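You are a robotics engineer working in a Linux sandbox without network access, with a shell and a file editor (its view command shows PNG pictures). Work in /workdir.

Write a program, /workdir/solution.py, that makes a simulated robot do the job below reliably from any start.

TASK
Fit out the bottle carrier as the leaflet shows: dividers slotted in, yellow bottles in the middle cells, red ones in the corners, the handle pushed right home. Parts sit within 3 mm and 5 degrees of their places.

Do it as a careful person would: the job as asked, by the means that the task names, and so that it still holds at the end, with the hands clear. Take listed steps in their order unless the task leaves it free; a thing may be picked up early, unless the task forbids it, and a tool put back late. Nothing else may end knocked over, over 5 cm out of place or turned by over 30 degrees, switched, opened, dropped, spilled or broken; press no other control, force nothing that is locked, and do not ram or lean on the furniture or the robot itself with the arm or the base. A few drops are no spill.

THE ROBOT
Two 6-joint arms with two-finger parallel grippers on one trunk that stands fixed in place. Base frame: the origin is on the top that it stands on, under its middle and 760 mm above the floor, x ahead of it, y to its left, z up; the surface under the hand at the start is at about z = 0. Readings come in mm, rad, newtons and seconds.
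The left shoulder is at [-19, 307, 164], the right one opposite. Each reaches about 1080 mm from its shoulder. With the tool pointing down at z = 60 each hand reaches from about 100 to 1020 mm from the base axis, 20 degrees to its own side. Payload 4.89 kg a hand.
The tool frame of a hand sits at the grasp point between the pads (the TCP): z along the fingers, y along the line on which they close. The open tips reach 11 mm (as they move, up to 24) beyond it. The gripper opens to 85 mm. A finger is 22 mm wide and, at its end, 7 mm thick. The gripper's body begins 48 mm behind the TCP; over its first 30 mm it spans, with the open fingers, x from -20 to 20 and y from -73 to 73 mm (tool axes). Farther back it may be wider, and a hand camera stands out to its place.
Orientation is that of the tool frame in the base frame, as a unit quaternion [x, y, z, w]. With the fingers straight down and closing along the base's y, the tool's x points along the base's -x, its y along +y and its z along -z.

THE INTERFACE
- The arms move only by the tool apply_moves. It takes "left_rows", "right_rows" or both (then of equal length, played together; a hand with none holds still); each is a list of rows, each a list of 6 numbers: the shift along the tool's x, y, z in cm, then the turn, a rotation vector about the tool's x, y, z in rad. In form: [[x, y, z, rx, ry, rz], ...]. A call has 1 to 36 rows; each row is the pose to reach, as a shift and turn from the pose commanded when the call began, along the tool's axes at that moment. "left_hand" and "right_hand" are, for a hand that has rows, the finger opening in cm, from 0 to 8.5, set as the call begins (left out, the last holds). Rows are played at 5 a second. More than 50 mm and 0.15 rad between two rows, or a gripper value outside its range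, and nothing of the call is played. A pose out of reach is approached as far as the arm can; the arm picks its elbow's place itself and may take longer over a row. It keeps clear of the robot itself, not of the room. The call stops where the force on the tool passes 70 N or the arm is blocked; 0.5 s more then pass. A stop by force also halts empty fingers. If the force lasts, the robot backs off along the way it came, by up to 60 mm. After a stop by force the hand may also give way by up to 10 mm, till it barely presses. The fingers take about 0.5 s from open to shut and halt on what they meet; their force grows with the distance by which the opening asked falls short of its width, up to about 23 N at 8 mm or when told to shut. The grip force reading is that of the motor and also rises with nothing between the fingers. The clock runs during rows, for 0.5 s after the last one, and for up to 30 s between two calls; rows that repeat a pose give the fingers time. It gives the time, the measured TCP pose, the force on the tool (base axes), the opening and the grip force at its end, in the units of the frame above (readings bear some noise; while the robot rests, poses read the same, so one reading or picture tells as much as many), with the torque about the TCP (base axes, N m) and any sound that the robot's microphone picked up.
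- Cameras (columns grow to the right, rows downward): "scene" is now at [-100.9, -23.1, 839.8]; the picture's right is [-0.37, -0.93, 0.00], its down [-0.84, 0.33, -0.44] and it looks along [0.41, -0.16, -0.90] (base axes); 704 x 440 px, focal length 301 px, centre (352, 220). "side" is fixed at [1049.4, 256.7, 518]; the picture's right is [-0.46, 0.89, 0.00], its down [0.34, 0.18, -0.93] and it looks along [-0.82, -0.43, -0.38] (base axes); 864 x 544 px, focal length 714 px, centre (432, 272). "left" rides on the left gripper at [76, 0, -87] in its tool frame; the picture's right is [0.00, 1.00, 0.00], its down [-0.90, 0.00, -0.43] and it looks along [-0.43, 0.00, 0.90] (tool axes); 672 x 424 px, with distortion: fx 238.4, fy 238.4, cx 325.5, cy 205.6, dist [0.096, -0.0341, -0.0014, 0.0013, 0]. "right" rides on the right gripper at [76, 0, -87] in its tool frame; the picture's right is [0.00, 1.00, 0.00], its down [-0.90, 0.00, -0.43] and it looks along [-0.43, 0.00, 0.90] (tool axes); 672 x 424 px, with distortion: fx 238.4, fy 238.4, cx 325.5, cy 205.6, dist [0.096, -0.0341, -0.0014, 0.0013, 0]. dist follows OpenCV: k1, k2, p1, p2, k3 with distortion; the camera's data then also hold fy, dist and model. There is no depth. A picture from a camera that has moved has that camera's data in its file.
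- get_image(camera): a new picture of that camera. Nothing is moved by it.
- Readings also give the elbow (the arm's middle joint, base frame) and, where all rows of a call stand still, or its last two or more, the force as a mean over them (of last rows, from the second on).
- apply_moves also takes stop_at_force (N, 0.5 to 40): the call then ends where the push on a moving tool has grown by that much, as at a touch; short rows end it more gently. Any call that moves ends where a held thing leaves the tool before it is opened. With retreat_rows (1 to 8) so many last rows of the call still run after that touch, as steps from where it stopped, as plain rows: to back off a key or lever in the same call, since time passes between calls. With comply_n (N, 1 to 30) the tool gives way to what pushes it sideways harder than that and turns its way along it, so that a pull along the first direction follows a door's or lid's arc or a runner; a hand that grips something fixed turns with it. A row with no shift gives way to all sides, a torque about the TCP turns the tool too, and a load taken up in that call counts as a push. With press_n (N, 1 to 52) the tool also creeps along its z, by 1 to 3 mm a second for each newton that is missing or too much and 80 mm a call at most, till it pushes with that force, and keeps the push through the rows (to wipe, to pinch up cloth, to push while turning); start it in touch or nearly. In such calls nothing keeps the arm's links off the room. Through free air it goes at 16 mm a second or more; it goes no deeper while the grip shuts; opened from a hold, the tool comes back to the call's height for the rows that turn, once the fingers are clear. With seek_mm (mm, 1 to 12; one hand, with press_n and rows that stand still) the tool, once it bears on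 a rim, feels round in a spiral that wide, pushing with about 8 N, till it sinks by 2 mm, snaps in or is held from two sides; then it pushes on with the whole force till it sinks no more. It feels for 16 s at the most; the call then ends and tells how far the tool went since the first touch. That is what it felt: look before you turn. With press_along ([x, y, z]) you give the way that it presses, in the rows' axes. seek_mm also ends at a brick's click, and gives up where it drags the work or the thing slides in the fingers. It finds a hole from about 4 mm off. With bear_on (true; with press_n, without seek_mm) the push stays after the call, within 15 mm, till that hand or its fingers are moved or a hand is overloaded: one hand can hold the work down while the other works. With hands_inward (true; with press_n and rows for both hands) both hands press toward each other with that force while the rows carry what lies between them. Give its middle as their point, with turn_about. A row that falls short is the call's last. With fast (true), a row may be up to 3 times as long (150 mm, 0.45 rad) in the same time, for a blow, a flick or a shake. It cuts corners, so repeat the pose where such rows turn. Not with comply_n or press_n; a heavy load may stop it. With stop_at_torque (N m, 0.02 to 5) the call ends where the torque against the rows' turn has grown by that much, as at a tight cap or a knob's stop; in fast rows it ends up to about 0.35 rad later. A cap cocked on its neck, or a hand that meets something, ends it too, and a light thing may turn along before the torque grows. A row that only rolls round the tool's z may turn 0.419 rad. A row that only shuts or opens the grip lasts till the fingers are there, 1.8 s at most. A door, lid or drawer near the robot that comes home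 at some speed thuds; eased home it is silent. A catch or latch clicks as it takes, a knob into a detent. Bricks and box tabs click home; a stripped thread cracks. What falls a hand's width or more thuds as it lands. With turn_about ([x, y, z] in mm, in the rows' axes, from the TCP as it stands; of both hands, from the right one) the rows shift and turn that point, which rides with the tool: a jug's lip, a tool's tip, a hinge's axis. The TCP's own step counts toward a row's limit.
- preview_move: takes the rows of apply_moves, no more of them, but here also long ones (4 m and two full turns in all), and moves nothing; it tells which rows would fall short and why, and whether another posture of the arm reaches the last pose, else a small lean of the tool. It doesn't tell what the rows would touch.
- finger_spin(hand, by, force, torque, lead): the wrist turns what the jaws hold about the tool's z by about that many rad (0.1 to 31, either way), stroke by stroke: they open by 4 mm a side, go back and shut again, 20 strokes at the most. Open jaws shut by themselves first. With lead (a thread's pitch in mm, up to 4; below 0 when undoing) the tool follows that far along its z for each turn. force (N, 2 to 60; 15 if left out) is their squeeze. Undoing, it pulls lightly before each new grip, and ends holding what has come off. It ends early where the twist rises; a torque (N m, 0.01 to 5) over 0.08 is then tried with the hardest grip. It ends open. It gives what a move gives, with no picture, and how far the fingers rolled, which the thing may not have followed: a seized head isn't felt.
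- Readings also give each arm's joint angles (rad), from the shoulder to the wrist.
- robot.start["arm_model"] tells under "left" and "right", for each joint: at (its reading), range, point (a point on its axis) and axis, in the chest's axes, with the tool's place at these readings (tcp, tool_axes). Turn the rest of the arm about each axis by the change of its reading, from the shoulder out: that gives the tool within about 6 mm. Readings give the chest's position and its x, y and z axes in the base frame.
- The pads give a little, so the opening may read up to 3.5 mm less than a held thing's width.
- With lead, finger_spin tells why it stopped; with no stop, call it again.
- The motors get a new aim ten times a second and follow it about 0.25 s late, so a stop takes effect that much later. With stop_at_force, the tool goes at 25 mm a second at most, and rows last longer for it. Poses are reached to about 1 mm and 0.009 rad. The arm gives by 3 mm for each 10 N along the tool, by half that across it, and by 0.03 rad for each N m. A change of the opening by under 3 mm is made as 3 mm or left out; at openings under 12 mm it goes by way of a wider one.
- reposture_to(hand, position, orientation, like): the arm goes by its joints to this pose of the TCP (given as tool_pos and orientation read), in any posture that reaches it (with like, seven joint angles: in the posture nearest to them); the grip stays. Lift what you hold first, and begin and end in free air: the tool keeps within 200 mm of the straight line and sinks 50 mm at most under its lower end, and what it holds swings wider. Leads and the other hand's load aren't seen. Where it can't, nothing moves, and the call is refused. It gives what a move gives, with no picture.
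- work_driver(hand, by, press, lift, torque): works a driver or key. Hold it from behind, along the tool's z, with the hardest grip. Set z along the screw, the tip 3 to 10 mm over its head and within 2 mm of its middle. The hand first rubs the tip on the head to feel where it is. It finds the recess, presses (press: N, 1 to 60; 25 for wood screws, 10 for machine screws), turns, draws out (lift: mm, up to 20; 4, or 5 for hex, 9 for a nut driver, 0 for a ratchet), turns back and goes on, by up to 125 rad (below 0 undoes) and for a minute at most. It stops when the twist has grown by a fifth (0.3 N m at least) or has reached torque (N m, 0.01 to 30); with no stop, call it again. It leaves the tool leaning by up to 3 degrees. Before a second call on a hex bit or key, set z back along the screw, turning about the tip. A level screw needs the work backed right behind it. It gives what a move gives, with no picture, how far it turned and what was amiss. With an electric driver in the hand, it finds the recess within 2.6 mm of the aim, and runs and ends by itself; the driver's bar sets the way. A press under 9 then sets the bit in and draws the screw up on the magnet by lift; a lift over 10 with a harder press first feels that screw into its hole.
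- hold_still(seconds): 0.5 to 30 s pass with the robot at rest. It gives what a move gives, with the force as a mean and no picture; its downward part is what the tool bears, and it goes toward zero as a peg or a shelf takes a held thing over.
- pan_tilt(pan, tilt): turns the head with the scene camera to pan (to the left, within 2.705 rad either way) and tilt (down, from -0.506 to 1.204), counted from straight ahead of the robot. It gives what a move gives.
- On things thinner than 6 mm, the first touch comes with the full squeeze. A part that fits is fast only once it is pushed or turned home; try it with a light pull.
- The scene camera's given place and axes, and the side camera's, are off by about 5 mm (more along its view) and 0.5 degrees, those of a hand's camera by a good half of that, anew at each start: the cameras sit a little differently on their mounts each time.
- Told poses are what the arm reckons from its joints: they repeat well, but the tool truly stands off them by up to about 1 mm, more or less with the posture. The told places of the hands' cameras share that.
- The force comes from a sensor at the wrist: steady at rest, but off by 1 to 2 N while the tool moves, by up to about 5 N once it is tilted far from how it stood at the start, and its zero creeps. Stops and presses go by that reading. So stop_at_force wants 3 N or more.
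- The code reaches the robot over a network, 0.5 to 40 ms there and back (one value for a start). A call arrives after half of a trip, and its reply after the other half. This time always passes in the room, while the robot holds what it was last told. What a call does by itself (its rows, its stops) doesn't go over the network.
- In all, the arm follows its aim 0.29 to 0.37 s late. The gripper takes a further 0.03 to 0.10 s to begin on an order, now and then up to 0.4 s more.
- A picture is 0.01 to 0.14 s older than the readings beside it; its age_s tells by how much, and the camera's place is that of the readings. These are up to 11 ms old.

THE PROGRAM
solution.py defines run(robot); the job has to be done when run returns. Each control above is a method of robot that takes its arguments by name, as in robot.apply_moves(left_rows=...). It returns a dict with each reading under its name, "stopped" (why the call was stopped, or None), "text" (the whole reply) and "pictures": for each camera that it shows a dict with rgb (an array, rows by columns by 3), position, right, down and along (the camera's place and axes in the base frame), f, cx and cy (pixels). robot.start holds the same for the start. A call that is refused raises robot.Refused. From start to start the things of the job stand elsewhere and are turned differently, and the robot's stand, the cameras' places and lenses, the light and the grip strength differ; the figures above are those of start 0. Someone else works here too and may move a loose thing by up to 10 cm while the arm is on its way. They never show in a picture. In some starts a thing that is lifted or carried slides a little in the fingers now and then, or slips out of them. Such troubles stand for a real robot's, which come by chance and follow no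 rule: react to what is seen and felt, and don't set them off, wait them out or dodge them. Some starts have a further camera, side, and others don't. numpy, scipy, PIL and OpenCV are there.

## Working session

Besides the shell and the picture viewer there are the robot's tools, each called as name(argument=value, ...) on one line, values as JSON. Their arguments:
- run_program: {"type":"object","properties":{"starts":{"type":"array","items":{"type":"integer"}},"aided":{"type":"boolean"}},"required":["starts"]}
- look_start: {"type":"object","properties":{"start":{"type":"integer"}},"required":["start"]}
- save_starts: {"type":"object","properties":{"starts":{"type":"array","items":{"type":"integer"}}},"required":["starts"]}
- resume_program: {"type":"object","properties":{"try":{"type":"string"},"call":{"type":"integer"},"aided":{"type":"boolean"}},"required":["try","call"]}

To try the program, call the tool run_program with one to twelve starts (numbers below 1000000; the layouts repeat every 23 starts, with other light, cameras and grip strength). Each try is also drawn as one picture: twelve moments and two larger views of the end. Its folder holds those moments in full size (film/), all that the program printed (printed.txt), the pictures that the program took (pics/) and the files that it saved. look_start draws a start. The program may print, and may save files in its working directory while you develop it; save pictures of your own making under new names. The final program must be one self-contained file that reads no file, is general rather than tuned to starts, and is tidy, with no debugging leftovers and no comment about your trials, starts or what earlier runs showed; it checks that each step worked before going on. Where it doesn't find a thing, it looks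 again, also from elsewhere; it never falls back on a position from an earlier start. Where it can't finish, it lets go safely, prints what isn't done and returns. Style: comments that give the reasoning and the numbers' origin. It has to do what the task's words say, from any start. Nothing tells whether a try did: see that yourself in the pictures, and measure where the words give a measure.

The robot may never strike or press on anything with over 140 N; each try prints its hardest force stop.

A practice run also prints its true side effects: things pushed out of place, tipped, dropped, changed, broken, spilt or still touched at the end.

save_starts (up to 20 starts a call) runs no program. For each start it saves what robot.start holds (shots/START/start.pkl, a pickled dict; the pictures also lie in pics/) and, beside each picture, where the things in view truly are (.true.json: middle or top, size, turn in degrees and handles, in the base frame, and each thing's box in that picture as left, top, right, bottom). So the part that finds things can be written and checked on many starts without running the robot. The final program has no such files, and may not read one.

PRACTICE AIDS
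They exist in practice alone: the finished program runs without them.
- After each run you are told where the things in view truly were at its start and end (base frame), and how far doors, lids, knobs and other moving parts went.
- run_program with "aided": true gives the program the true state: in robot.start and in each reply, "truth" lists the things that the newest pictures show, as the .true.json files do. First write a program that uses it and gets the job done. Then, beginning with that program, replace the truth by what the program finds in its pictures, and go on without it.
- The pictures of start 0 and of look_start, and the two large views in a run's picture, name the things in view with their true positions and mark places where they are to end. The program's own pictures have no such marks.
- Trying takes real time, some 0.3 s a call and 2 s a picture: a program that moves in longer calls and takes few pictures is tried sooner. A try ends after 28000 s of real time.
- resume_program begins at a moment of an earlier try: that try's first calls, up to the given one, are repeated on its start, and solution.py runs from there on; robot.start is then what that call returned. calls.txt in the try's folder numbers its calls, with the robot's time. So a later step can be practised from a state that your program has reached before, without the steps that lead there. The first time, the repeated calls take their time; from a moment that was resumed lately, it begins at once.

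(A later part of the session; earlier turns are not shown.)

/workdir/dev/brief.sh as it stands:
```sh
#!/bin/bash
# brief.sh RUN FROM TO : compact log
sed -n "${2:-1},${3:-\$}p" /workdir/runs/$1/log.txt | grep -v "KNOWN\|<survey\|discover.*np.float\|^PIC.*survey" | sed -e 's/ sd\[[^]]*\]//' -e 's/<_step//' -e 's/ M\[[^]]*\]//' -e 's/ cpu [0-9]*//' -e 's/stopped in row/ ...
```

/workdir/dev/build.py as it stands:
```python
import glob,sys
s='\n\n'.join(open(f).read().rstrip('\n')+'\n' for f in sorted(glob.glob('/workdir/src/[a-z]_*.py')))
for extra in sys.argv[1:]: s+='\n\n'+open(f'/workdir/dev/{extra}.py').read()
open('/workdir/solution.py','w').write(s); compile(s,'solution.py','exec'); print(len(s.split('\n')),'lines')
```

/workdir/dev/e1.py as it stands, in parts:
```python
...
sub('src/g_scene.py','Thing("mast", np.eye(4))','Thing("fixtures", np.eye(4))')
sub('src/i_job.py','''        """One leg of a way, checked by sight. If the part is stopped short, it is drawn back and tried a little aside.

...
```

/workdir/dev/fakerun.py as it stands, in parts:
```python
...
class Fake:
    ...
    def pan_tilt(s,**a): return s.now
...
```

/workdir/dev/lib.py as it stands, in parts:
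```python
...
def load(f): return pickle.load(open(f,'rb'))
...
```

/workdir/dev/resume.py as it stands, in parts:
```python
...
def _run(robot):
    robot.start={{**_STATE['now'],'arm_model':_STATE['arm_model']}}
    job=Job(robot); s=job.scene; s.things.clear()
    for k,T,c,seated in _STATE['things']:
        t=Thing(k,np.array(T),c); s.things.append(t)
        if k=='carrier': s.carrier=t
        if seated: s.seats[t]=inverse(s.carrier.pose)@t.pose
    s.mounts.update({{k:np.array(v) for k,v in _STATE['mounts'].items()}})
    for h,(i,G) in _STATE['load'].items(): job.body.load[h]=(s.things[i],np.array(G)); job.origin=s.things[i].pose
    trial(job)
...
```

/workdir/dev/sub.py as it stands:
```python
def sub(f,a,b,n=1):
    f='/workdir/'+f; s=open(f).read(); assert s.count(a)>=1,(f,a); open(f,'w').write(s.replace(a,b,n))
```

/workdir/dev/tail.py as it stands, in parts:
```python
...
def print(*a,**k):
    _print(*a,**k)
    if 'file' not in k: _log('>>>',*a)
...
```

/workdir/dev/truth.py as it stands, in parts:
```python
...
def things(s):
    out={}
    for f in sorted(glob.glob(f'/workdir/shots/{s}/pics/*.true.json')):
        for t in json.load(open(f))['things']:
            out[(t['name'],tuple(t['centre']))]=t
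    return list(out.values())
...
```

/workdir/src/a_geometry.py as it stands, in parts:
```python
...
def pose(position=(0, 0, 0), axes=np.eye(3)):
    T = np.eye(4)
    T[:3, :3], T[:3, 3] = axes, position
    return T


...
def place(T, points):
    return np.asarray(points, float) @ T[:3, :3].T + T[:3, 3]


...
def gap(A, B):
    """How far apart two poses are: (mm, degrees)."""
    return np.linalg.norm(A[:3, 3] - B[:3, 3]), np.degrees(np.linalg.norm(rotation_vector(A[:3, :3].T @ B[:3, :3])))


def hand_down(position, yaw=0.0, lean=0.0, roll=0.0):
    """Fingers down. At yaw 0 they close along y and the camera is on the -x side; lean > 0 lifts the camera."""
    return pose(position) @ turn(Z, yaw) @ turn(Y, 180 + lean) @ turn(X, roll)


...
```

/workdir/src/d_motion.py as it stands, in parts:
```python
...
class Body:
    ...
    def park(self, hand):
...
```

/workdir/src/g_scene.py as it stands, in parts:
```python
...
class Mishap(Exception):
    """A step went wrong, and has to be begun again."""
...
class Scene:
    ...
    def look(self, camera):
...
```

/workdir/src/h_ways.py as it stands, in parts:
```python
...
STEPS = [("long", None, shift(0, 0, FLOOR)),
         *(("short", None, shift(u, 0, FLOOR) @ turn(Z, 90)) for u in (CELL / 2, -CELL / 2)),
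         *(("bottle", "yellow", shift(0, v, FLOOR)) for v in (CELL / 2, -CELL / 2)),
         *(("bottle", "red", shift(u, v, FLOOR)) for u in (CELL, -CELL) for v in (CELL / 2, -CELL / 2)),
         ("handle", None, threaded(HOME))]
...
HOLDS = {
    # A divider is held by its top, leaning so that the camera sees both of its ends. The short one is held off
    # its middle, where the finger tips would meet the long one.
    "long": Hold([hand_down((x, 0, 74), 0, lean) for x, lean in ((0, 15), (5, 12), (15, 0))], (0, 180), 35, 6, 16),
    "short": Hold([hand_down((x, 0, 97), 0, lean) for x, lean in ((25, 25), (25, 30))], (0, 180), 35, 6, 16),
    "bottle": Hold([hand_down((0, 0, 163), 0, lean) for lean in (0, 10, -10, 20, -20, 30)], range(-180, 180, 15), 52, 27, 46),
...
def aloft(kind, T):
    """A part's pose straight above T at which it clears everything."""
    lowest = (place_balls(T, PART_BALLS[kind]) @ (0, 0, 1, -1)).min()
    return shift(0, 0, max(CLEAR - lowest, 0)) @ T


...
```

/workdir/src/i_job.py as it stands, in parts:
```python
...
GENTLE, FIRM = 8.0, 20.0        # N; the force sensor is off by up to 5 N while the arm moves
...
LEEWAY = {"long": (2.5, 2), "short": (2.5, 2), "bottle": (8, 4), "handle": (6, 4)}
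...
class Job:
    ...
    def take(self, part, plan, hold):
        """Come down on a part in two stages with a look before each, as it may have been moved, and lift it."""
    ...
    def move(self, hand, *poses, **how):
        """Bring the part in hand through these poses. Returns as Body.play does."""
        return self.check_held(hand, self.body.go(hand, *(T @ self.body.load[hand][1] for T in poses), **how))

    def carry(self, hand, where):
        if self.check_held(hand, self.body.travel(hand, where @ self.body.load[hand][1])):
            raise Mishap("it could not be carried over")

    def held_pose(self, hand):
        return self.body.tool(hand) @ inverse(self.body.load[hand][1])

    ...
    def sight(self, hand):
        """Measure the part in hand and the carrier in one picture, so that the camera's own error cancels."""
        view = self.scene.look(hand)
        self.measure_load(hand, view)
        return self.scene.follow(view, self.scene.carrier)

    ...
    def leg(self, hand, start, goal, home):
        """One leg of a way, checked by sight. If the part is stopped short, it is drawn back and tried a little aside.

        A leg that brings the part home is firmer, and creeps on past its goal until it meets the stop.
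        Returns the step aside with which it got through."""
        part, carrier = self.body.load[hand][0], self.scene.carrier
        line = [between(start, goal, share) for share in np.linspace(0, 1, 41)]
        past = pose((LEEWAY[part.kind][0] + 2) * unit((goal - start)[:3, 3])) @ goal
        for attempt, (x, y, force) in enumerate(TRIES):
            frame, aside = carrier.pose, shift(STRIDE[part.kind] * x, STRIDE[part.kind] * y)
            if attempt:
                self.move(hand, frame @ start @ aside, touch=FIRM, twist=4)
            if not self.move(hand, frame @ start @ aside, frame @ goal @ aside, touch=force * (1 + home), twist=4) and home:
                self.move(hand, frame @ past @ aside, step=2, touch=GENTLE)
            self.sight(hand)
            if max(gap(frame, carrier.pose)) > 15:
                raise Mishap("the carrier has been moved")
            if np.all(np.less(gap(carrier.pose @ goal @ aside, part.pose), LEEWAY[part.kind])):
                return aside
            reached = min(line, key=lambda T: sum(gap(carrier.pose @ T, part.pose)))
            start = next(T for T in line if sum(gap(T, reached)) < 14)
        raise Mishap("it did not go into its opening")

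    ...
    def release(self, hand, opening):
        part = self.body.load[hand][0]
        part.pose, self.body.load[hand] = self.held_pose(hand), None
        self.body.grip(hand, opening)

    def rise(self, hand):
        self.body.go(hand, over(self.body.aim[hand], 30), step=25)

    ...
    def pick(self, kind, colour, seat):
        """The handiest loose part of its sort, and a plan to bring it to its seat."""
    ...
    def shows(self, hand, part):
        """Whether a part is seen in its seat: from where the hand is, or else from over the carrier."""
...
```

```bash
cd /workdir; W=210 dev/brief.sh 019_start3 1 | sed -n 127,219p | grep -v "^PIC"; grep -n "STEP\|PIC" runs/019_start3/log.txt | sed -n 30,52p
```

```text
=== STEP ('short',None) [-33.0,0.0,8.0]
CHOSE short [255.0,179.0,61.0] 5.4 ('left',[25.0,0.0,97.0],'lean',25.0)
  l t193.0 n13 f p[279.5,181.5,266.9] F[0.5,-0.1,-0.5] w34.8 travel<take 
   f handle s0.90 n154 [-0.5,0.2,-0.0,-0.0] ERR[-1.6,-0.3,0.7] tilt 90/90.0 refit
   f handle s0.90 n154 [-0.5,0.3,-0.1,-0.0] ERR[-1.6,-0.2,0.6] tilt 90/90.0 refit
   f short s0.92 n44 [-0.2,0.1,-0.1,0.1] ERR[-1.3,0.1,1.0] tilt 0/0.0 dyaw -0.3 refit
   f short s0.93 n44 [-0.4,0.3,-0.1,0.0] ERR[-1.5,0.2,1.0] tilt 0/0.0 dyaw -0.3 refit
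  l t198.7 n9 f8.0 p[279.4,181.6,166.5] F[0.3,0.2,0.4] w34.8 take 
   f handle s0.82 n154 [0.7,0.1,-0.3,-0.0] ERR[-0.9,-0.2,0.5] tilt 90/90.0 refit
   f handle s0.83 n154 [0.7,0.2,-0.1,-0.0] ERR[-0.8,-0.1,0.6] tilt 90/90.0 refit
   f short s0.94 n46 [0.5,0.2,0.1,0.0] ERR[-0.8,0.3,1.1] tilt 0/0.0 dyaw -0.2 refit
   f short s0.94 n46 [0.6,0.3,0.1,0.1] ERR[-0.7,0.3,1.1] tilt 0/0.0 dyaw -0.2 refit
  l t202.6 n8 f8.0 p[280.1,181.5,111.7] F[-0.1,0.2,0.4] w34.8 take 
  l t204.5 n4 f p[280.1,181.5,111.8] F[-0.3,0.3,0.9] w6.0 grip<shut<take 
  l t206.7 n7 f p[279.8,181.8,151.4] F[0.3,-0.2,-1.6] w6.0 take 
  l t209.4 n10 f p[280.4,181.7,334.5] F[-0.2,0.3,-1.2] w6.0 take 
  l t213.8 n18 f p[249.3,-87.4,335.9] F[0.7,0.4,-0.6] w6.0 travel<carry<arrive 
   f short s0.29 n44 [-0.7,-0.0,-1.0,0.0,0.1,-0.0] ERR[-3.2,0.6,18.6] tilt 0/0.2 dyaw 0.1 measure_load
   f short s0.59 n44 [-5.7,-0.0,7.0,0.0,8.1,-0.0] ERR[-7.9,1.6,12.6] tilt 0/8.1 dyaw 0.1 measure_load
   f short s0.80 n45 [-10.5,0.0,14.3,-0.0,0.8,0.0] ERR[-1.4,0.3,0.8] tilt 0/0.9 dyaw 0.1 measure_load
   f carrier s0.70 n405 [-0.6,-0.6,-0.5,0.1] ERR[-1.3,0.2,0.3] tilt 0/0.0 dyaw 0.1 refit
   f carrier s0.70 n404 [-0.7,-0.7,-0.5,0.1] ERR[-1.4,0.1,0.3] tilt 0/0.0 dyaw 0.1 refit
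  l t221.5 n10 f6 p[244.3,-87.2,207.7] F[0.0,-0.2,-0.6] w6.0 leg<advance 
   f short s0.80 n43 [-0.1,-0.1,-0.2,0.0,-0.2,-0.0] ERR[-0.9,-0.3,0.3] tilt 1/0.4 dyaw 0.1 measure_load
   f short s0.80 n44 [-0.1,-0.1,-0.2,0.0,-0.2,-0.0] ERR[-0.9,-0.2,0.3] tilt 1/0.4 dyaw 0.1 measure_load
   f carrier s0.76 n364 [0.4,-0.4,-0.1,-0.1] ERR[-0.9,-0.2,0.2] tilt 0/0.0 dyaw 0.0 refit
   f carrier s0.76 n364 [0.5,-0.4,-0.1,-0.1] ERR[-0.9,-0.2,0.2] tilt 0/0.0 dyaw 0.0 refit
  l t224.5 n10 f6 p[245.7,-83.0,207.2] F[-0.3,0.0,-0.5] w6.0 leg<advance 
   f short s0.77 n45 [-0.1,0.0,0.3,-0.0,0.1,0.0] ERR[-0.6,0.2,0.7] tilt 1/0.3 dyaw 0.1 measure_load
   f short s0.77 n45 [-0.1,0.0,0.3,-0.0,0.1,0.0] ERR[-0.6,0.2,0.6] tilt 1/0.3 dyaw 0.1 measure_load
   f carrier s0.73 n371 [0.1,0.1,0.1,0.0] ERR[-0.8,-0.1,0.3] tilt 0/0.0 dyaw 0.0 refit
   f carrier s0.74 n371 [0.1,0.1,0.1,0.0] ERR[-0.8,-0.1,0.3] tilt 0/0.0 dyaw 0.0 refit
  l t227.1 n7 f6 p[245.5,-83.2,184.8] F[-0.1,0.3,-0.6] w6.0 leg<advance 
   f short s0.79 n44 [0.2,-0.1,-0.4,0.0,-0.1,-0.0] ERR[-0.7,-0.1,0.7] tilt 1/0.3 dyaw 0.1 measure_load
   f short s0.80 n44 [0.2,-0.1,-0.5,0.0,-0.1,-0.0] ERR[-0.7,-0.1,0.7] tilt 1/0.2 dyaw 0.1 measure_load
   f carrier s0.74 n339 [0.1,-0.1,0.1,-0.1] ERR[-0.7,-0.2,0.5] tilt 0/0.0 dyaw -0.0 refit
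   f carrier s0.74 n339 [0.1,-0.1,0.2,-0.1] ERR[-0.7,-0.2,0.5] tilt 0/0.0 dyaw -0.0 refit
  l t231.3 n8 f12 p[245.6,-83.1,123.1] F[0.2,0.4,0.7] w6.0 leg<advance 
  l t232.9 n6 f8.0 p[245.9,-83.3,122.9] F[-0.3,0.0,1.0] w6.0 leg<advance row 6: TOUCH
   f short s0.73 n45 [-0.1,0.1,0.2,-0.0,0.4,0.0] ERR[-0.5,-0.5,0.6] tilt 0/0.3 dyaw 0.0 measure_load
   f short s0.79 n46 [0.8,0.1,-2.4,-0.0,3.0,0.0] ERR[-2.8,-0.4,4.2] tilt 0/2.8 dyaw -0.0 measure_load
   f carrier s0.74 n222 [0.3,0.1,0.8,-0.0] ERR[-0.5,-0.1,1.3] tilt 0/0.0 dyaw -0.0 refit
   f carrier s0.73 n222 [0.3,0.2,0.8,-0.0] ERR[-0.5,0.1,1.3] tilt 0/0.0 dyaw -0.1 refit
  l t234.8 n4 f20.0 p[245.8,-83.1,137.8] F[-2.1,0.0,-1.8] w6.0 leg<advance 
  l t237.1 n7 f12 p[245.7,-83.2,123.0] F[-1.3,-0.3,3.5] w6.0 leg<advance 
  l t238.5 n6 f8.0 p[245.7,-83.3,123.0] F[-0.8,-0.6,1.4] w6.0 leg<advance row 5: TOUCH
   f short s0.58 n46 [-0.3,0.0,0.4,-0.0,-0.6,0.0] ERR[-0.1,-0.4,2.5] tilt 0/0.6 dyaw -0.0 measure_load
   f short s0.82 n44 [-0.2,0.0,-1.1,-0.0,3.8,0.0] ERR[-4.0,-0.4,5.4] tilt 0/3.8 dyaw -0.0 measure_load
   f carrier s0.70 n223 [0.6,-0.2,0.0,-0.2] ERR[-0.8,-0.3,1.3] tilt 0/0.0 dyaw -0.2 refit
   f carrier s0.69 n223 [0.6,-0.4,0.0,-0.1] ERR[-0.8,-0.4,1.3] tilt 0/0.0 dyaw -0.2 refit
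  l t240.4 n4 f20.0 p[243.9,-83.1,138.9] F[-0.7,-0.1,-1.4] w6.0 leg<advance 
  l t242.7 n7 f12 p[244.1,-83.6,122.7] F[-1.8,1.4,5.7] w6.0 leg<advance 
  l t244.1 n6 f8.0 p[244.2,-83.6,122.7] F[-1.1,0.8,1.1] w6.0 leg<advance row 4: TOUCH
   f short s0.57 n44 [-0.6,-0.1,0.5,0.0,0.9,-0.0] ERR[-1.7,-0.5,3.3] tilt 0/0.9 dyaw -0.1 measure_load
   f short s0.72 n44 [0.4,-0.1,-2.5,0.0,3.8,0.0] ERR[-4.7,-0.5,7.4] tilt 0/3.8 dyaw -0.1 measure_load
   f carrier s0.71 n216 [0.0,-0.2,-0.2,0.0] ERR[-0.8,-0.4,1.1] tilt 0/0.0 dyaw -0.2 refit
   f carrier s0.71 n218 [0.0,-0.3,-0.3,0.0] ERR[-0.8,-0.5,1.0] tilt 0/0.0 dyaw -0.2 refit
  l t246.1 n4 f20.0 p[243.5,-82.6,137.9] F[-0.5,-0.2,-1.5] w6.0 leg<advance 
  l t248.7 n7 f14 p[243.5,-82.9,122.6] F[-0.5,-0.3,1.3] w6.0 leg<advance row 7: TOUCH
   f short s0.56 n44 [-0.4,0.0,-0.2,-0.0,-0.0,0.0] ERR[-1.9,0.3,6.0] tilt 0/0.1 dyaw -0.4 measure_load
   f short s0.80 n44 [0.0,0.0,-1.3,-0.0,4.5,0.0] ERR[-6.3,0.3,8.7] tilt 0/4.6 dyaw -0.4 measure_load
   f carrier s0.68 n212 [0.6,0.1,-0.4,-0.1] ERR[-1.3,-0.3,0.7] tilt 0/0.0 dyaw -0.3 refit
   f carrier s0.68 n212 [0.6,0.1,-0.4,-0.2] ERR[-1.2,-0.3,0.7] tilt 0/0.0 dyaw -0.3 refit
  l t250.6 n5 f20.0 p[243.7,-84.3,137.7] F[-0.5,-0.3,-1.1] w6.0 leg<advance 
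  l t252.9 n7 f14 p[243.7,-84.1,122.1] F[0.0,-0.2,1.7] w6.0 leg<advance row 7: TOUCH
   f short s0.50 n44 [-0.3,0.0,-0.1,-0.0,0.5,0.0] ERR[-3.3,-0.8,6.7] tilt 1/0.5 dyaw 0.4 measure_load
   f short s0.67 n44 [0.6,-0.0,-2.0,-0.0,4.4,0.0] ERR[-7.5,-0.8,10.1] tilt 1/4.4 dyaw 0.4 measure_load
   f carrier s0.32 n205 [0.6,-0.0,-0.2,0.4] ERR[-1.6,-0.4,0.5] tilt 0/0.0 dyaw 1.1 refit
   f carrier s0.69 n206 [2.1,0.0,0.0,-0.6] ERR[-0.2,-0.3,0.7] tilt 0/0.0 dyaw 0.1 refit
  l t254.8 n5 f20.0 p[248.0,-83.9,137.1] F[-1.8,-0.3,-2.0] w6.0 leg<advance 
  l t257.2 n7 f14 p[247.8,-83.9,122.2] F[-0.6,0.6,1.4] w6.0 leg<advance row 7: TOUCH
   f short s0.38 n44 [-0.2,0.0,0.1,-0.0,0.0,0.0] ERR[-4.8,0.7,8.5] tilt 0/0.3 dyaw 0.3 measure_load
   f short s0.77 n43 [-4.6,-0.0,7.9,-0.0,-0.2,0.0] ERR[-0.9,0.6,0.3] tilt 0/0.4 dyaw 0.3 measure_load
   f carrier s0.14 n203 [-0.1,0.3,-0.0,0.6] ERR[-6.2,1.0,0.6] tilt 0/0.0 dyaw 0.7 refit
   f carrier s0.62 n209 [5.0,-0.4,-0.2,-0.4] ERR[-1.1,0.3,0.5] tilt 0/0.0 dyaw -0.3 refit
  l t259.2 n4 f p[247.9,-84.0,122.3] F[0.5,-0.7,0.2] w16.0 grip<release 
  l t261.7 n9 f p[247.7,-83.8,267.8] F[0.1,-0.5,-0.6] w16.0 rise 
  l t264.9 n12 f p[233.1,-83.9,267.3] F[0.2,-0.4,0.3] w0.0 travel<press<press_down 
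  l t271.8 n7 f12 p[233.6,-84.4,123.6] F[0.0,-0.1,1.8] w0.0 press<press_down<settle row 7: TOUCH
  l t274.4 n9 f p[233.1,-84.1,268.1] F[-0.2,-0.2,-0.3] w0.0 rise<press<press_down 
PRESSED -0.39999999999993463
180:PIC 027_review left review<take<_step cpu 16
190:PIC 028_sight left sight<arrive<_step cpu 16
197:PIC 029_sight left sight<leg<advance cpu 17
203:PIC 030_sight left sight<leg<advance cpu 17
209:PIC 031_sight left sight<leg<advance cpu 17
216:PIC 032_sight left sight<leg<advance cpu 17
224:PIC 033_sight left sight<leg<advance cpu 17
232:PIC 034_sight left sight<leg<advance cpu 18
239:PIC 035_sight left sight<leg<advance cpu 18
246:PIC 036_sight left sight<leg<advance cpu 18
253:PIC 037_sight left sight<leg<advance cpu 18
265:=== STEP ('bottle', 'yellow') [0.0, 33.0, 8.0]
269:PIC 038_review right review<take<_step cpu 19
283:PIC 039_review right review<take<_step cpu 20
301:PIC 040_sight right sight<arrive<_step cpu 20
308:PIC 041_sight right sight<leg<advance cpu 20
314:PIC 042_sight right sight<leg<advance cpu 21
321:PIC 043_sight right sight<leg<advance cpu 21
328:PIC 044_shows right shows<settle<_step cpu 21
333:=== STEP ('bottle', 'yellow') [0.0, -33.0, 8.0]
336:PIC 045_review right review<take<_step cpu 22
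350:PIC 046_review right review<take<_step cpu 24
368:PIC 047_sight right sight<arrive<_step cpu 26
```

```bash
cd /workdir; for r in $(grep -l "slipped\|left the tool" runs/*/log.txt runs/*/printed.txt 2>/dev/null); do echo "## $r"; grep -n -B3 "left the tool" $r | grep -v "fit \|discover" | cut -c1-200 | head -8; done; for r in 018_start29 018_start38; do echo; grep "KNOWN bottle\|>>>\|CHOSE bottle" runs/$r/log.txt | head -30; done
```

```text
## runs/015_start6/log.txt
428-  r t564.0 n8 f8.0 p[222.3, -498.0, 177.6] F[0.4, -0.1, 0.0] M[0.02, 0.08, 0.02] w52.5 take<fetch<_step 
429-  r t565.7 n4 f p[222.4, -497.9, 177.8] F[-0.1, 0.2, 3.2] M[0.11, -0.01, 0.0] w26.5 grip<shut<take 
430:  r t567.5 n7 f p[222.6, -498.0, 217.0] F[-0.1, -0.3, -0.4] M[0.06, 0.01, -0.02] w0.0 lift<fetch<_step stopped in row 7 (right hand): the held thing left the tool; the commanded pose is now the me
## runs/018_start38/log.txt
142-  l t147.8 n8 f8.0 p[295.6, 120.8, 112.0] F[0.5, -0.6, 0.5] M[0.08, 0.05, -0.02] w34.8 take<_step 
143-  l t149.5 n4 f p[295.7, 120.8, 112.1] F[0.8, -0.6, 1.2] M[0.09, 0.06, -0.04] w5.9 grip<shut<take 
144-  l t151.6 n7 f p[295.0, 120.7, 152.7] F[0.9, -0.8, -0.6] M[0.1, 0.15, -0.03] w5.9 take<_step 
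145:  l t154.3 n10 f p[295.2, 120.9, 334.5] F[0.0, -1.4, 0.2] M[0.16, 0.0, -0.07] w0.0 take<_step heard: thud stopped in row 10 (left hand): the held thing left the tool; the commanded pose is now the
--
429-  r t430.6 n8 f8.0 p[222.2, -249.8, 176.4] F[-0.3, 0.2, 0.3] M[-0.04, -0.04, 0.0] w52.2 take<_step 
430-  r t432.3 n4 f p[221.8, -249.3, 176.6] F[-0.9, 0.8, -0.2] M[0.19, -0.05, 0.02] w26.6 grip<shut<take 
431:  r t433.9 n7 f p[222.1, -249.9, 215.3] F[0.0, 0.1, 0.0] M[-0.02, 0.0, 0.0] w0.0 take<_step stopped in row 6 (right hand): the held thing left the tool; the commanded pose is now the measured one
## runs/019_start30/log.txt
342-  r t314.9 n4 f p[318.0, -495.5, 177.2] F[-1.1, -0.1, 1.0] M[0.09, -0.02, 0.02] w26.7 grip<shut<take 
343-  r t316.9 n7 f p[319.1, -494.7, 216.3] F[-0.4, -0.7, -4.6] M[0.09, -0.03, 0.01] w26.7 take<_step 
344-  r t319.5 n10 f p[318.7, -495.2, 400.8] F[-0.4, -1.1, -4.6] M[0.18, -0.03, 0.0] w26.7 take<_step 
345:  r t324.3 n22 f p[208.5, -120.9, 400.8] F[-0.6, -0.3, -0.7] M[0.05, -0.07, 0.02] w0.0 travel<carry<arrive stopped in row 20 (right hand): the held thing left the tool; the commanded pose is now t
## runs/014_start2/printed.txt
261-  l t352.5 n7 p[223.2, -271.5, 212.4] F[1.7, 0.0, -0.7] M[0.11, -0.08, -0.12] w15.6 stopped in row 5 (left hand): the force on the tool changed by as much as was asked; the commanded pose now lies
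262-PIC 079_h_half
263-    HELD carrier handle off(tool) [0.5, -1.5, 0.7] [222.0, -232.0, 200.0] 178.0 90
264:  l t355.0 n16 p[266.5, -171.4, 293.1] F[-0.6, -0.1, 0.1] M[0.0, -0.07, 0.03] w0.0 stopped in row 10 (left hand): the held thing left the tool; the commanded pose is now the measured one
## runs/014_start8/printed.txt
36-  l t57.8 n3 p[389.4, 256.4, 88.6] F[0.4, 0.3, -0.5] M[-0.02, -0.01, 0.01] w6.0
37-PIC 012_long_shut
38-    HELD long divider off(tool) [-0.2, -0.6, -0.5] [389.0, 268.0, 52.0] -91.0 0
39:  l t59.6 n6 p[389.6, 255.9, 123.5] F[0.5, -0.3, -0.5] M[0.05, 0.09, -0.01] w0.0 stopped in row 6 (left hand): the held thing left the tool; the commanded pose is now the measured one
--
221-  r t278.4 n3 p[214.9, -305.8, 177.3] F[-0.9, 0.1, 0.2] M[-0.1, -0.15, 0.11] w26.8
222-PIC 068_b_shut
223-    HELD small red bottle off(tool) [-0.1, -0.2, 0.3] [215.0, -306.0, 97.0] -72.0 0
## runs/015_start6/printed.txt
## runs/018_start38/printed.txt
## runs/019_start30/printed.txt

   KNOWN bottle yellow [224.0, -320.6, 97.0] 
   KNOWN bottle red [222.6, -497.7, 96.5] 
   KNOWN bottle red [223.0, -408.5, 97.0] 
   KNOWN bottle red [317.4, -409.8, 96.2] 
   KNOWN bottle yellow [303.9, -496.6, 96.5] 
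   KNOWN bottle red [436.9, -366.3, 27.8] 
CHOSE bottle [224.0, -321.0, 97.0] 12.0 ('right', [0.0, 0.0, 163.0], 'lean', 0.0) cpu 24
CHOSE bottle [304.0, -497.0, 96.0] 12.0 ('right', [0.0, 0.0, 163.0], 'lean', 0.0) cpu 27
CHOSE bottle [223.0, -408.0, 97.0] 9.8 ('right', [0.0, 0.0, 163.0], 'lean', 20.0) cpu 34
CHOSE bottle [319.0, -409.0, 97.0] 11.7 ('right', [0.0, 0.0, 163.0], 'lean', 0.0) cpu 40
CHOSE bottle [222.0, -498.0, 97.0] 10.5 ('right', [0.0, 0.0, 163.0], 'lean', 10.0) cpu 44
CHOSE bottle [437.0, -365.0, 27.0] 6.9 ('right', [-7.0, -1.0, 49.0], 'lean', 32.0) cpu 47
CHOSE bottle [427.0, -333.0, 85.0] 12.0 ('right', [0.0, 0.0, 163.0], 'lean', 0.0) cpu 49
>>> Traceback (most recent call last):

   KNOWN bottle red [233.8, -454.0, 96.9] 
   KNOWN bottle red [316.6, -337.8, 96.8] 
   KNOWN bottle yellow [316.4, -424.5, 96.9] 
   KNOWN bottle red [222.9, -337.1, 97.3] 
   KNOWN bottle yellow [223.0, -249.6, 97.6] 
   KNOWN bottle red [364.1, -137.5, 28.2] 
>>> The short divider: it slipped from the fingers. Looking again.
   KNOWN bottle yellow [222.6, -249.4, 96.7] 
   KNOWN bottle red [316.6, -337.5, 96.4] 
   KNOWN bottle red [233.4, -454.1, 96.6] 
   KNOWN bottle red [222.5, -337.0, 96.7] 
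   KNOWN bottle yellow [316.2, -424.5, 96.5] 
   KNOWN bottle red [364.1, -137.8, 28.9] 
>>> The short divider: it is not in its place. Looking again.
   KNOWN bottle yellow [316.4, -424.6, 96.7] 
   KNOWN bottle yellow [222.7, -249.3, 97.0] 
   KNOWN bottle red [233.5, -454.1, 96.7] 
   KNOWN bottle red [222.6, -337.2, 96.6] 
   KNOWN bottle red [316.6, -337.3, 96.8] 
   KNOWN bottle red [364.2, -137.9, 29.3] 
CHOSE bottle [223.0, -249.0, 97.0] 12.0 ('right', [0.0, 0.0, 163.0], 'lean', 0.0) cpu 74
>>> The yellow bottle: it slipped from the fingers. Looking again.
   KNOWN bottle yellow [222.0, -251.3, 95.9] 
   KNOWN bottle red [316.5, -337.5, 95.8] 
   KNOWN bottle red [222.2, -337.0, 96.0] 
   KNOWN bottle red [233.4, -454.4, 96.3] 
   KNOWN bottle yellow [316.2, -424.5, 96.3] 
   KNOWN bottle red [364.2, -137.9, 29.0] 
CHOSE bottle [222.0, -251.0, 96.0] 12.0 ('right', [0.0, 0.0, 163.0], 'lean', 0.0) cpu 82
CHOSE bottle [316.0, -425.0, 96.0] 11.7 ('right', [0.0, 0.0, 163.0], 'lean', 0.0) cpu 85
```

```bash
cd /workdir/dev; cat > e2.py <<'EOF'
from sub import sub
sub('src/i_job.py','''            if not self.move(hand, frame @ start @ aside, frame @ goal @ aside, touch=force * (1 + home), twist=4) and home:
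                self.move(hand, frame @ past @ aside, step=2, touch=GENTLE)
            self.sight(hand)
            if max(gap(frame, carrier.pose)) > 15:
                raise Mishap("the carrier has been moved")
            if np.all(np.less(gap(carrier.pose @ goal @ aside, part.pose), LEEWAY[part.kind])):
                return aside
''','''            stopped = self.move(hand, frame @ start @ aside, frame @ goal @ aside, touch=force * (1 + home), twist=4)
            if home:
                stopped = stopped or self.move(hand, frame @ past @ aside, step=2, touch=GENTLE)
                # A stop at the right depth tells more than a picture, in which little of a sunken part shows.
                if stopped and close(self.held_pose(hand), frame @ goal @ aside, LEEWAY[part.kind]):
                    return aside
            self.sight(hand)
            if max(gap(frame, carrier.pose)) > 15:
                raise Mishap("the carrier has been moved")
            if close(part.pose, carrier.pose @ goal @ aside, LEEWAY[part.kind]):
                return aside
''')
sub('src/a_geometry.py','''def hand_down(''','''def close(A, B, limits):
    return np.all(np.less(gap(A, B), limits))


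def hand_down(''')
EOF
python e2.py; grep -n "STEP\|PIC.*arrive" ../runs/019_start43/log.txt; cat > x_drop.py <<'EOF'
def show(job,tag):
    r=job.body.robot.hold_still(seconds=2); job.scene.look('scene')
    print(tag,[(t['name'].split()[1][0]+t['name'].split()[-1][0],[round(c) for c in t['centre']],t['tilt']) for t in _S['truth'] if t['name'].startswith(('small','bottle carrier','long','short','carrier h')) and 'leaf' not in t['name']],r['text'].count('thud'))
def drop(job,hand,T):
    job.carry(hand,aloft('bottle',T)); job.move(hand,T,step=25); part=job.body.load[hand][0]
    job.release(hand,85); job.rise(hand); job.body.things.remove(part); job.body.park(hand); job.body.now=job.body.robot.pan_tilt(pan=0.,tilt=1.15)
def trial(job):
    C=job.scene.carrier.pose; hand='right'
    for k,at in enumerate(DROPS):
        if k:
            part,plan=job.pick('bottle','red',STEPS[5][2]); job.take(part,plan,HOLDS['bottle']); hand=plan.hand
        T=job.held_pose(hand); T=pose(place(C,at) if len(at)==3 else (*job.origin[:2,3],at[0]),T[:3,:3])
        drop(job,hand,T); show(job,at)
EOF
python - <<'EOF'
open('/workdir/dev/x_drop.py','a').write("DROPS=[(120,),(238,),(101,20,238),(-30,10,238)]\n")
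EOF
sed -i "s/t=Thing(k,np.array(T),c)/t=Thing(k.replace('mast','fixtures'),np.array(T),c)/" resume.py
```

```text
50:=== STEP ('long', None) [0.0, 0.0, 8.0]
73:PIC 014_sight left sight<arrive<_step cpu 13
118:=== STEP ('short', None) [33.0, 0.0, 8.0]
146:PIC 022_sight left sight<arrive<_step cpu 15
183:=== STEP ('short', None) [-33.0, 0.0, 8.0]
202:PIC 029_sight left sight<arrive<_step cpu 17
239:=== STEP ('bottle', 'yellow') [0.0, 33.0, 8.0]
287:PIC 036_sight right sight<arrive<_step cpu 22
322:=== STEP ('bottle', 'yellow') [0.0, -33.0, 8.0]
373:PIC 043_sight right sight<arrive<_step cpu 34
407:=== STEP ('bottle', 'red') [66.0, 33.0, 8.0]
440:PIC 050_sight right sight<arrive<_step cpu 40
482:=== STEP ('bottle', 'red') [66.0, -33.0, 8.0]
525:PIC 058_sight right sight<arrive<_step cpu 52
567:=== STEP ('bottle', 'red') [-66.0, 33.0, 8.0]
602:PIC 066_sight right sight<arrive<_step cpu 61
644:=== STEP ('bottle', 'red') [-66.0, -33.0, 8.0]
668:PIC 074_sight right sight<arrive<_step cpu 68
714:=== STEP ('handle', None) [-117.0, 0.0, 199.0]
730:PIC 082_sight left sight<arrive<_step cpu 73
```

```bash
cd /workdir/dev; python resume.py 019_start43 43 x_drop
```

```text
1750 lines
try 019_start43 call 134
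```

resume_program(try="019_start43", call=134, aided=true)

```text
start 43: the program ran to its end; ended at 461 s after 56 calls; force stops 0; side effects: none; picture: runs/020_start43/film.png
truly, at the start (base frame, mm): long divider middle [385.0, 146.0, 52.0], turned -92.0 degrees; short divider middle [263.0, 161.0, 60.0], turned -2.0 degrees; short divider middle [259.0, 71.0, 60.0], turned -2.0 degrees; carrier handle middle [159.0, 154.0, 31.0], turned 178.0 degrees; small red bottle middle [311.0, -397.0, 97.0], turned -104.0 degrees; small yellow bottle middle [315.0, -485.0, 97.0], turned -87.0 degrees; small red bottle middle [307.0, -309.0, 97.0], turned -70.0 degrees; small red bottle middle [222.0, -490.0, 97.0], turned -104.0 degrees; small yellow bottle middle [213.0, -314.0, 97.0], turned -87.0 degrees; small red bottle middle [217.0, -402.0, 97.0], turned -70.0 degrees; glass middle [574.0, 112.0, 45.0], turned -171.0 degrees; water carafe middle [610.0, 228.0, 105.0], turned 180.0 degrees; bottle carrier middle [225.0, -117.0, 110.0], turned -90.0 degrees; bottle board middle [264.0, -400.0, 7.0], turned -87.0 degrees; bottle carrier leaflet middle [546.0, -434.0, 133.0], turned -88.0 degrees
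truly, at the end (base frame, mm): long divider middle [225.0, -117.0, 46.0], turned -90.0 degrees; short divider middle [225.0, -84.0, 54.0], turned 0.0 degrees; short divider middle [225.0, -149.0, 54.0], turned 0.0 degrees; carrier handle middle [159.0, 154.0, 31.0], turned 178.0 degrees; small red bottle middle [111.0, -44.0, 73.0], turned -81.0 degrees; small yellow bottle middle [192.0, -118.0, 91.0], turned 5.0 degrees; small red bottle middle [307.0, -310.0, 97.0], turned -73.0 degrees; small red bottle middle [222.0, -490.0, 97.0], turned -104.0 degrees; small yellow bottle middle [257.0, -116.0, 91.0], turned -42.0 degrees; small red bottle middle [244.0, -216.0, 303.0], turned -69.0 degrees
(120,) [('dd', [225, -117, 46], 0), ('dd', [225, -84, 54], 0), ('dd', [225, -150, 54], 0), ('hh', [159, 154, 31], 90), ('rb', [311, -397, 97], 0), ('yb', [193, -118, 91], 0), ('rb', [307, -309, 97], 0), ('rb', [222, -490, 97], 0), ('yb', [257, -117, 91], 0), ('rb', [217, -402, 97], 0)] 0
(238,) [('dd', [225, -117, 46], 0), ('dd', [225, -84, 54], 0), ('dd', [225, -150, 54], 0), ('hh', [159, 154, 31], 90), ('rb', [311, -397, 97], 0), ('yb', [193, -118, 91], 0), ('rb', [307, -310, 97], 0), ('rb', [222, -490, 97], 0), ('yb', [257, -117, 91], 0), ('rb', [217, -402, 97], 0)] 0
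(101, 20, 238) [('dd', [225, -117, 46], 0), ('dd', [225, -84, 54], 0), ('dd', [225, -150, 54], 0), ('hh', [159, 154, 31], 90), ('rb', [311, -397, 97], 0), ('yb', [193, -118, 91], 0), ('rb', [307, -310, 97], 0), ('rb', [222, -490, 97], 0), ('yb', [257, -117, 91], 0), ('rb', [244, -218, 303], 0)] 0
(-30, 10, 238) [('dd', [225, -117, 46], 0), ('dd', [225, -84, 54], 0), ('dd', [225, -149, 54], 0), ('hh', [159, 154, 31], 90), ('rb', [111, -44, 73], 142), ('yb', [192, -118, 91], 0), ('rb', [307, -310, 97], 0), ('rb', [222, -490, 97], 0), ('yb', [257, -116, 91], 0), ('rb', [244, -216, 303], 0)] 0
```

```bash
cd /workdir/dev; sed -i 's/^DROPS=.*/DROPS=[(0,72,110),(63,56,110),(-63,12,110)]/' x_drop.py; python resume.py 019_start43 36 x_drop
```

```text
1750 lines
try 019_start43 call 114
```

resume_program(try="019_start43", call=114, aided=true)

```text
start 43: the program ran to its end; ended at 371 s after 40 calls; force stops 0; side effects: none; picture: runs/021_start43/film.png
truly, at the start (base frame, mm): long divider middle [385.0, 146.0, 52.0], turned -92.0 degrees; short divider middle [263.0, 161.0, 60.0], turned -2.0 degrees; short divider middle [259.0, 71.0, 60.0], turned -2.0 degrees; carrier handle middle [159.0, 154.0, 31.0], turned 178.0 degrees; small red bottle middle [311.0, -397.0, 97.0], turned -104.0 degrees; small yellow bottle middle [315.0, -485.0, 97.0], turned -87.0 degrees; small red bottle middle [307.0, -309.0, 97.0], turned -70.0 degrees; small red bottle middle [222.0, -490.0, 97.0], turned -104.0 degrees; small yellow bottle middle [213.0, -314.0, 97.0], turned -87.0 degrees; small red bottle middle [217.0, -402.0, 97.0], turned -70.0 degrees; glass middle [574.0, 112.0, 45.0], turned -171.0 degrees; water carafe middle [610.0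, 228.0, 105.0], turned 180.0 degrees; bottle carrier middle [225.0, -117.0, 110.0], turned -90.0 degrees; bottle board middle [264.0, -400.0, 7.0], turned -87.0 degrees; bottle carrier leaflet middle [546.0, -434.0, 133.0], turned -88.0 degrees
truly, at the end (base frame, mm): long divider middle [225.0, -117.0, 46.0], turned -90.0 degrees; short divider middle [225.0, -84.0, 54.0], turned 0.0 degrees; short divider middle [224.0, -151.0, 54.0], turned 0.0 degrees; carrier handle middle [159.0, 154.0, 31.0], turned 178.0 degrees; small red bottle middle [311.0, -397.0, 97.0], turned -104.0 degrees; small yellow bottle middle [315.0, -485.0, 97.0], turned -87.0 degrees; small red bottle middle [188.0, -184.0, 105.0], turned -92.0 degrees; small red bottle middle [222.0, -490.0, 97.0], turned -104.0 degrees; small yellow bottle middle [396.0, -172.0, 28.0], turned 92.0 degrees; small red bottle middle [386.0, -9.0, 28.0], turned -89.0 degrees
(0, 72, 110) [('dd', [225, -117, 46], 0), ('dd', [225, -84, 54], 0), ('dd', [225, -150, 54], 0), ('hh', [159, 154, 31], 90), ('rb', [311, -397, 97], 0), ('yb', [315, -485, 97], 0), ('rb', [307, -309, 97], 0), ('rb', [222, -490, 97], 0), ('yb', [394, -117, 28], 90), ('rb', [217, -402, 97], 0)] 0
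(63, 56, 110) [('dd', [225, -117, 46], 0), ('dd', [225, -84, 54], 0), ('dd', [224, -151, 54], 0), ('hh', [159, 154, 31], 90), ('rb', [311, -397, 97], 0), ('yb', [315, -485, 97], 0), ('rb', [188, -185, 105], 100), ('rb', [222, -490, 97], 0), ('yb', [394, -117, 28], 90), ('rb', [217, -402, 97], 0)] 0
(-63, 12, 110) [('dd', [225, -117, 46], 0), ('dd', [225, -84, 54], 0), ('dd', [224, -151, 54], 0), ('hh', [159, 154, 31], 90), ('rb', [311, -397, 97], 0), ('yb', [315, -485, 97], 0), ('rb', [188, -184, 105], 100), ('rb', [222, -490, 97], 0), ('yb', [396, -172, 28], 90), ('rb', [386, -9, 28], 90)] 0
```

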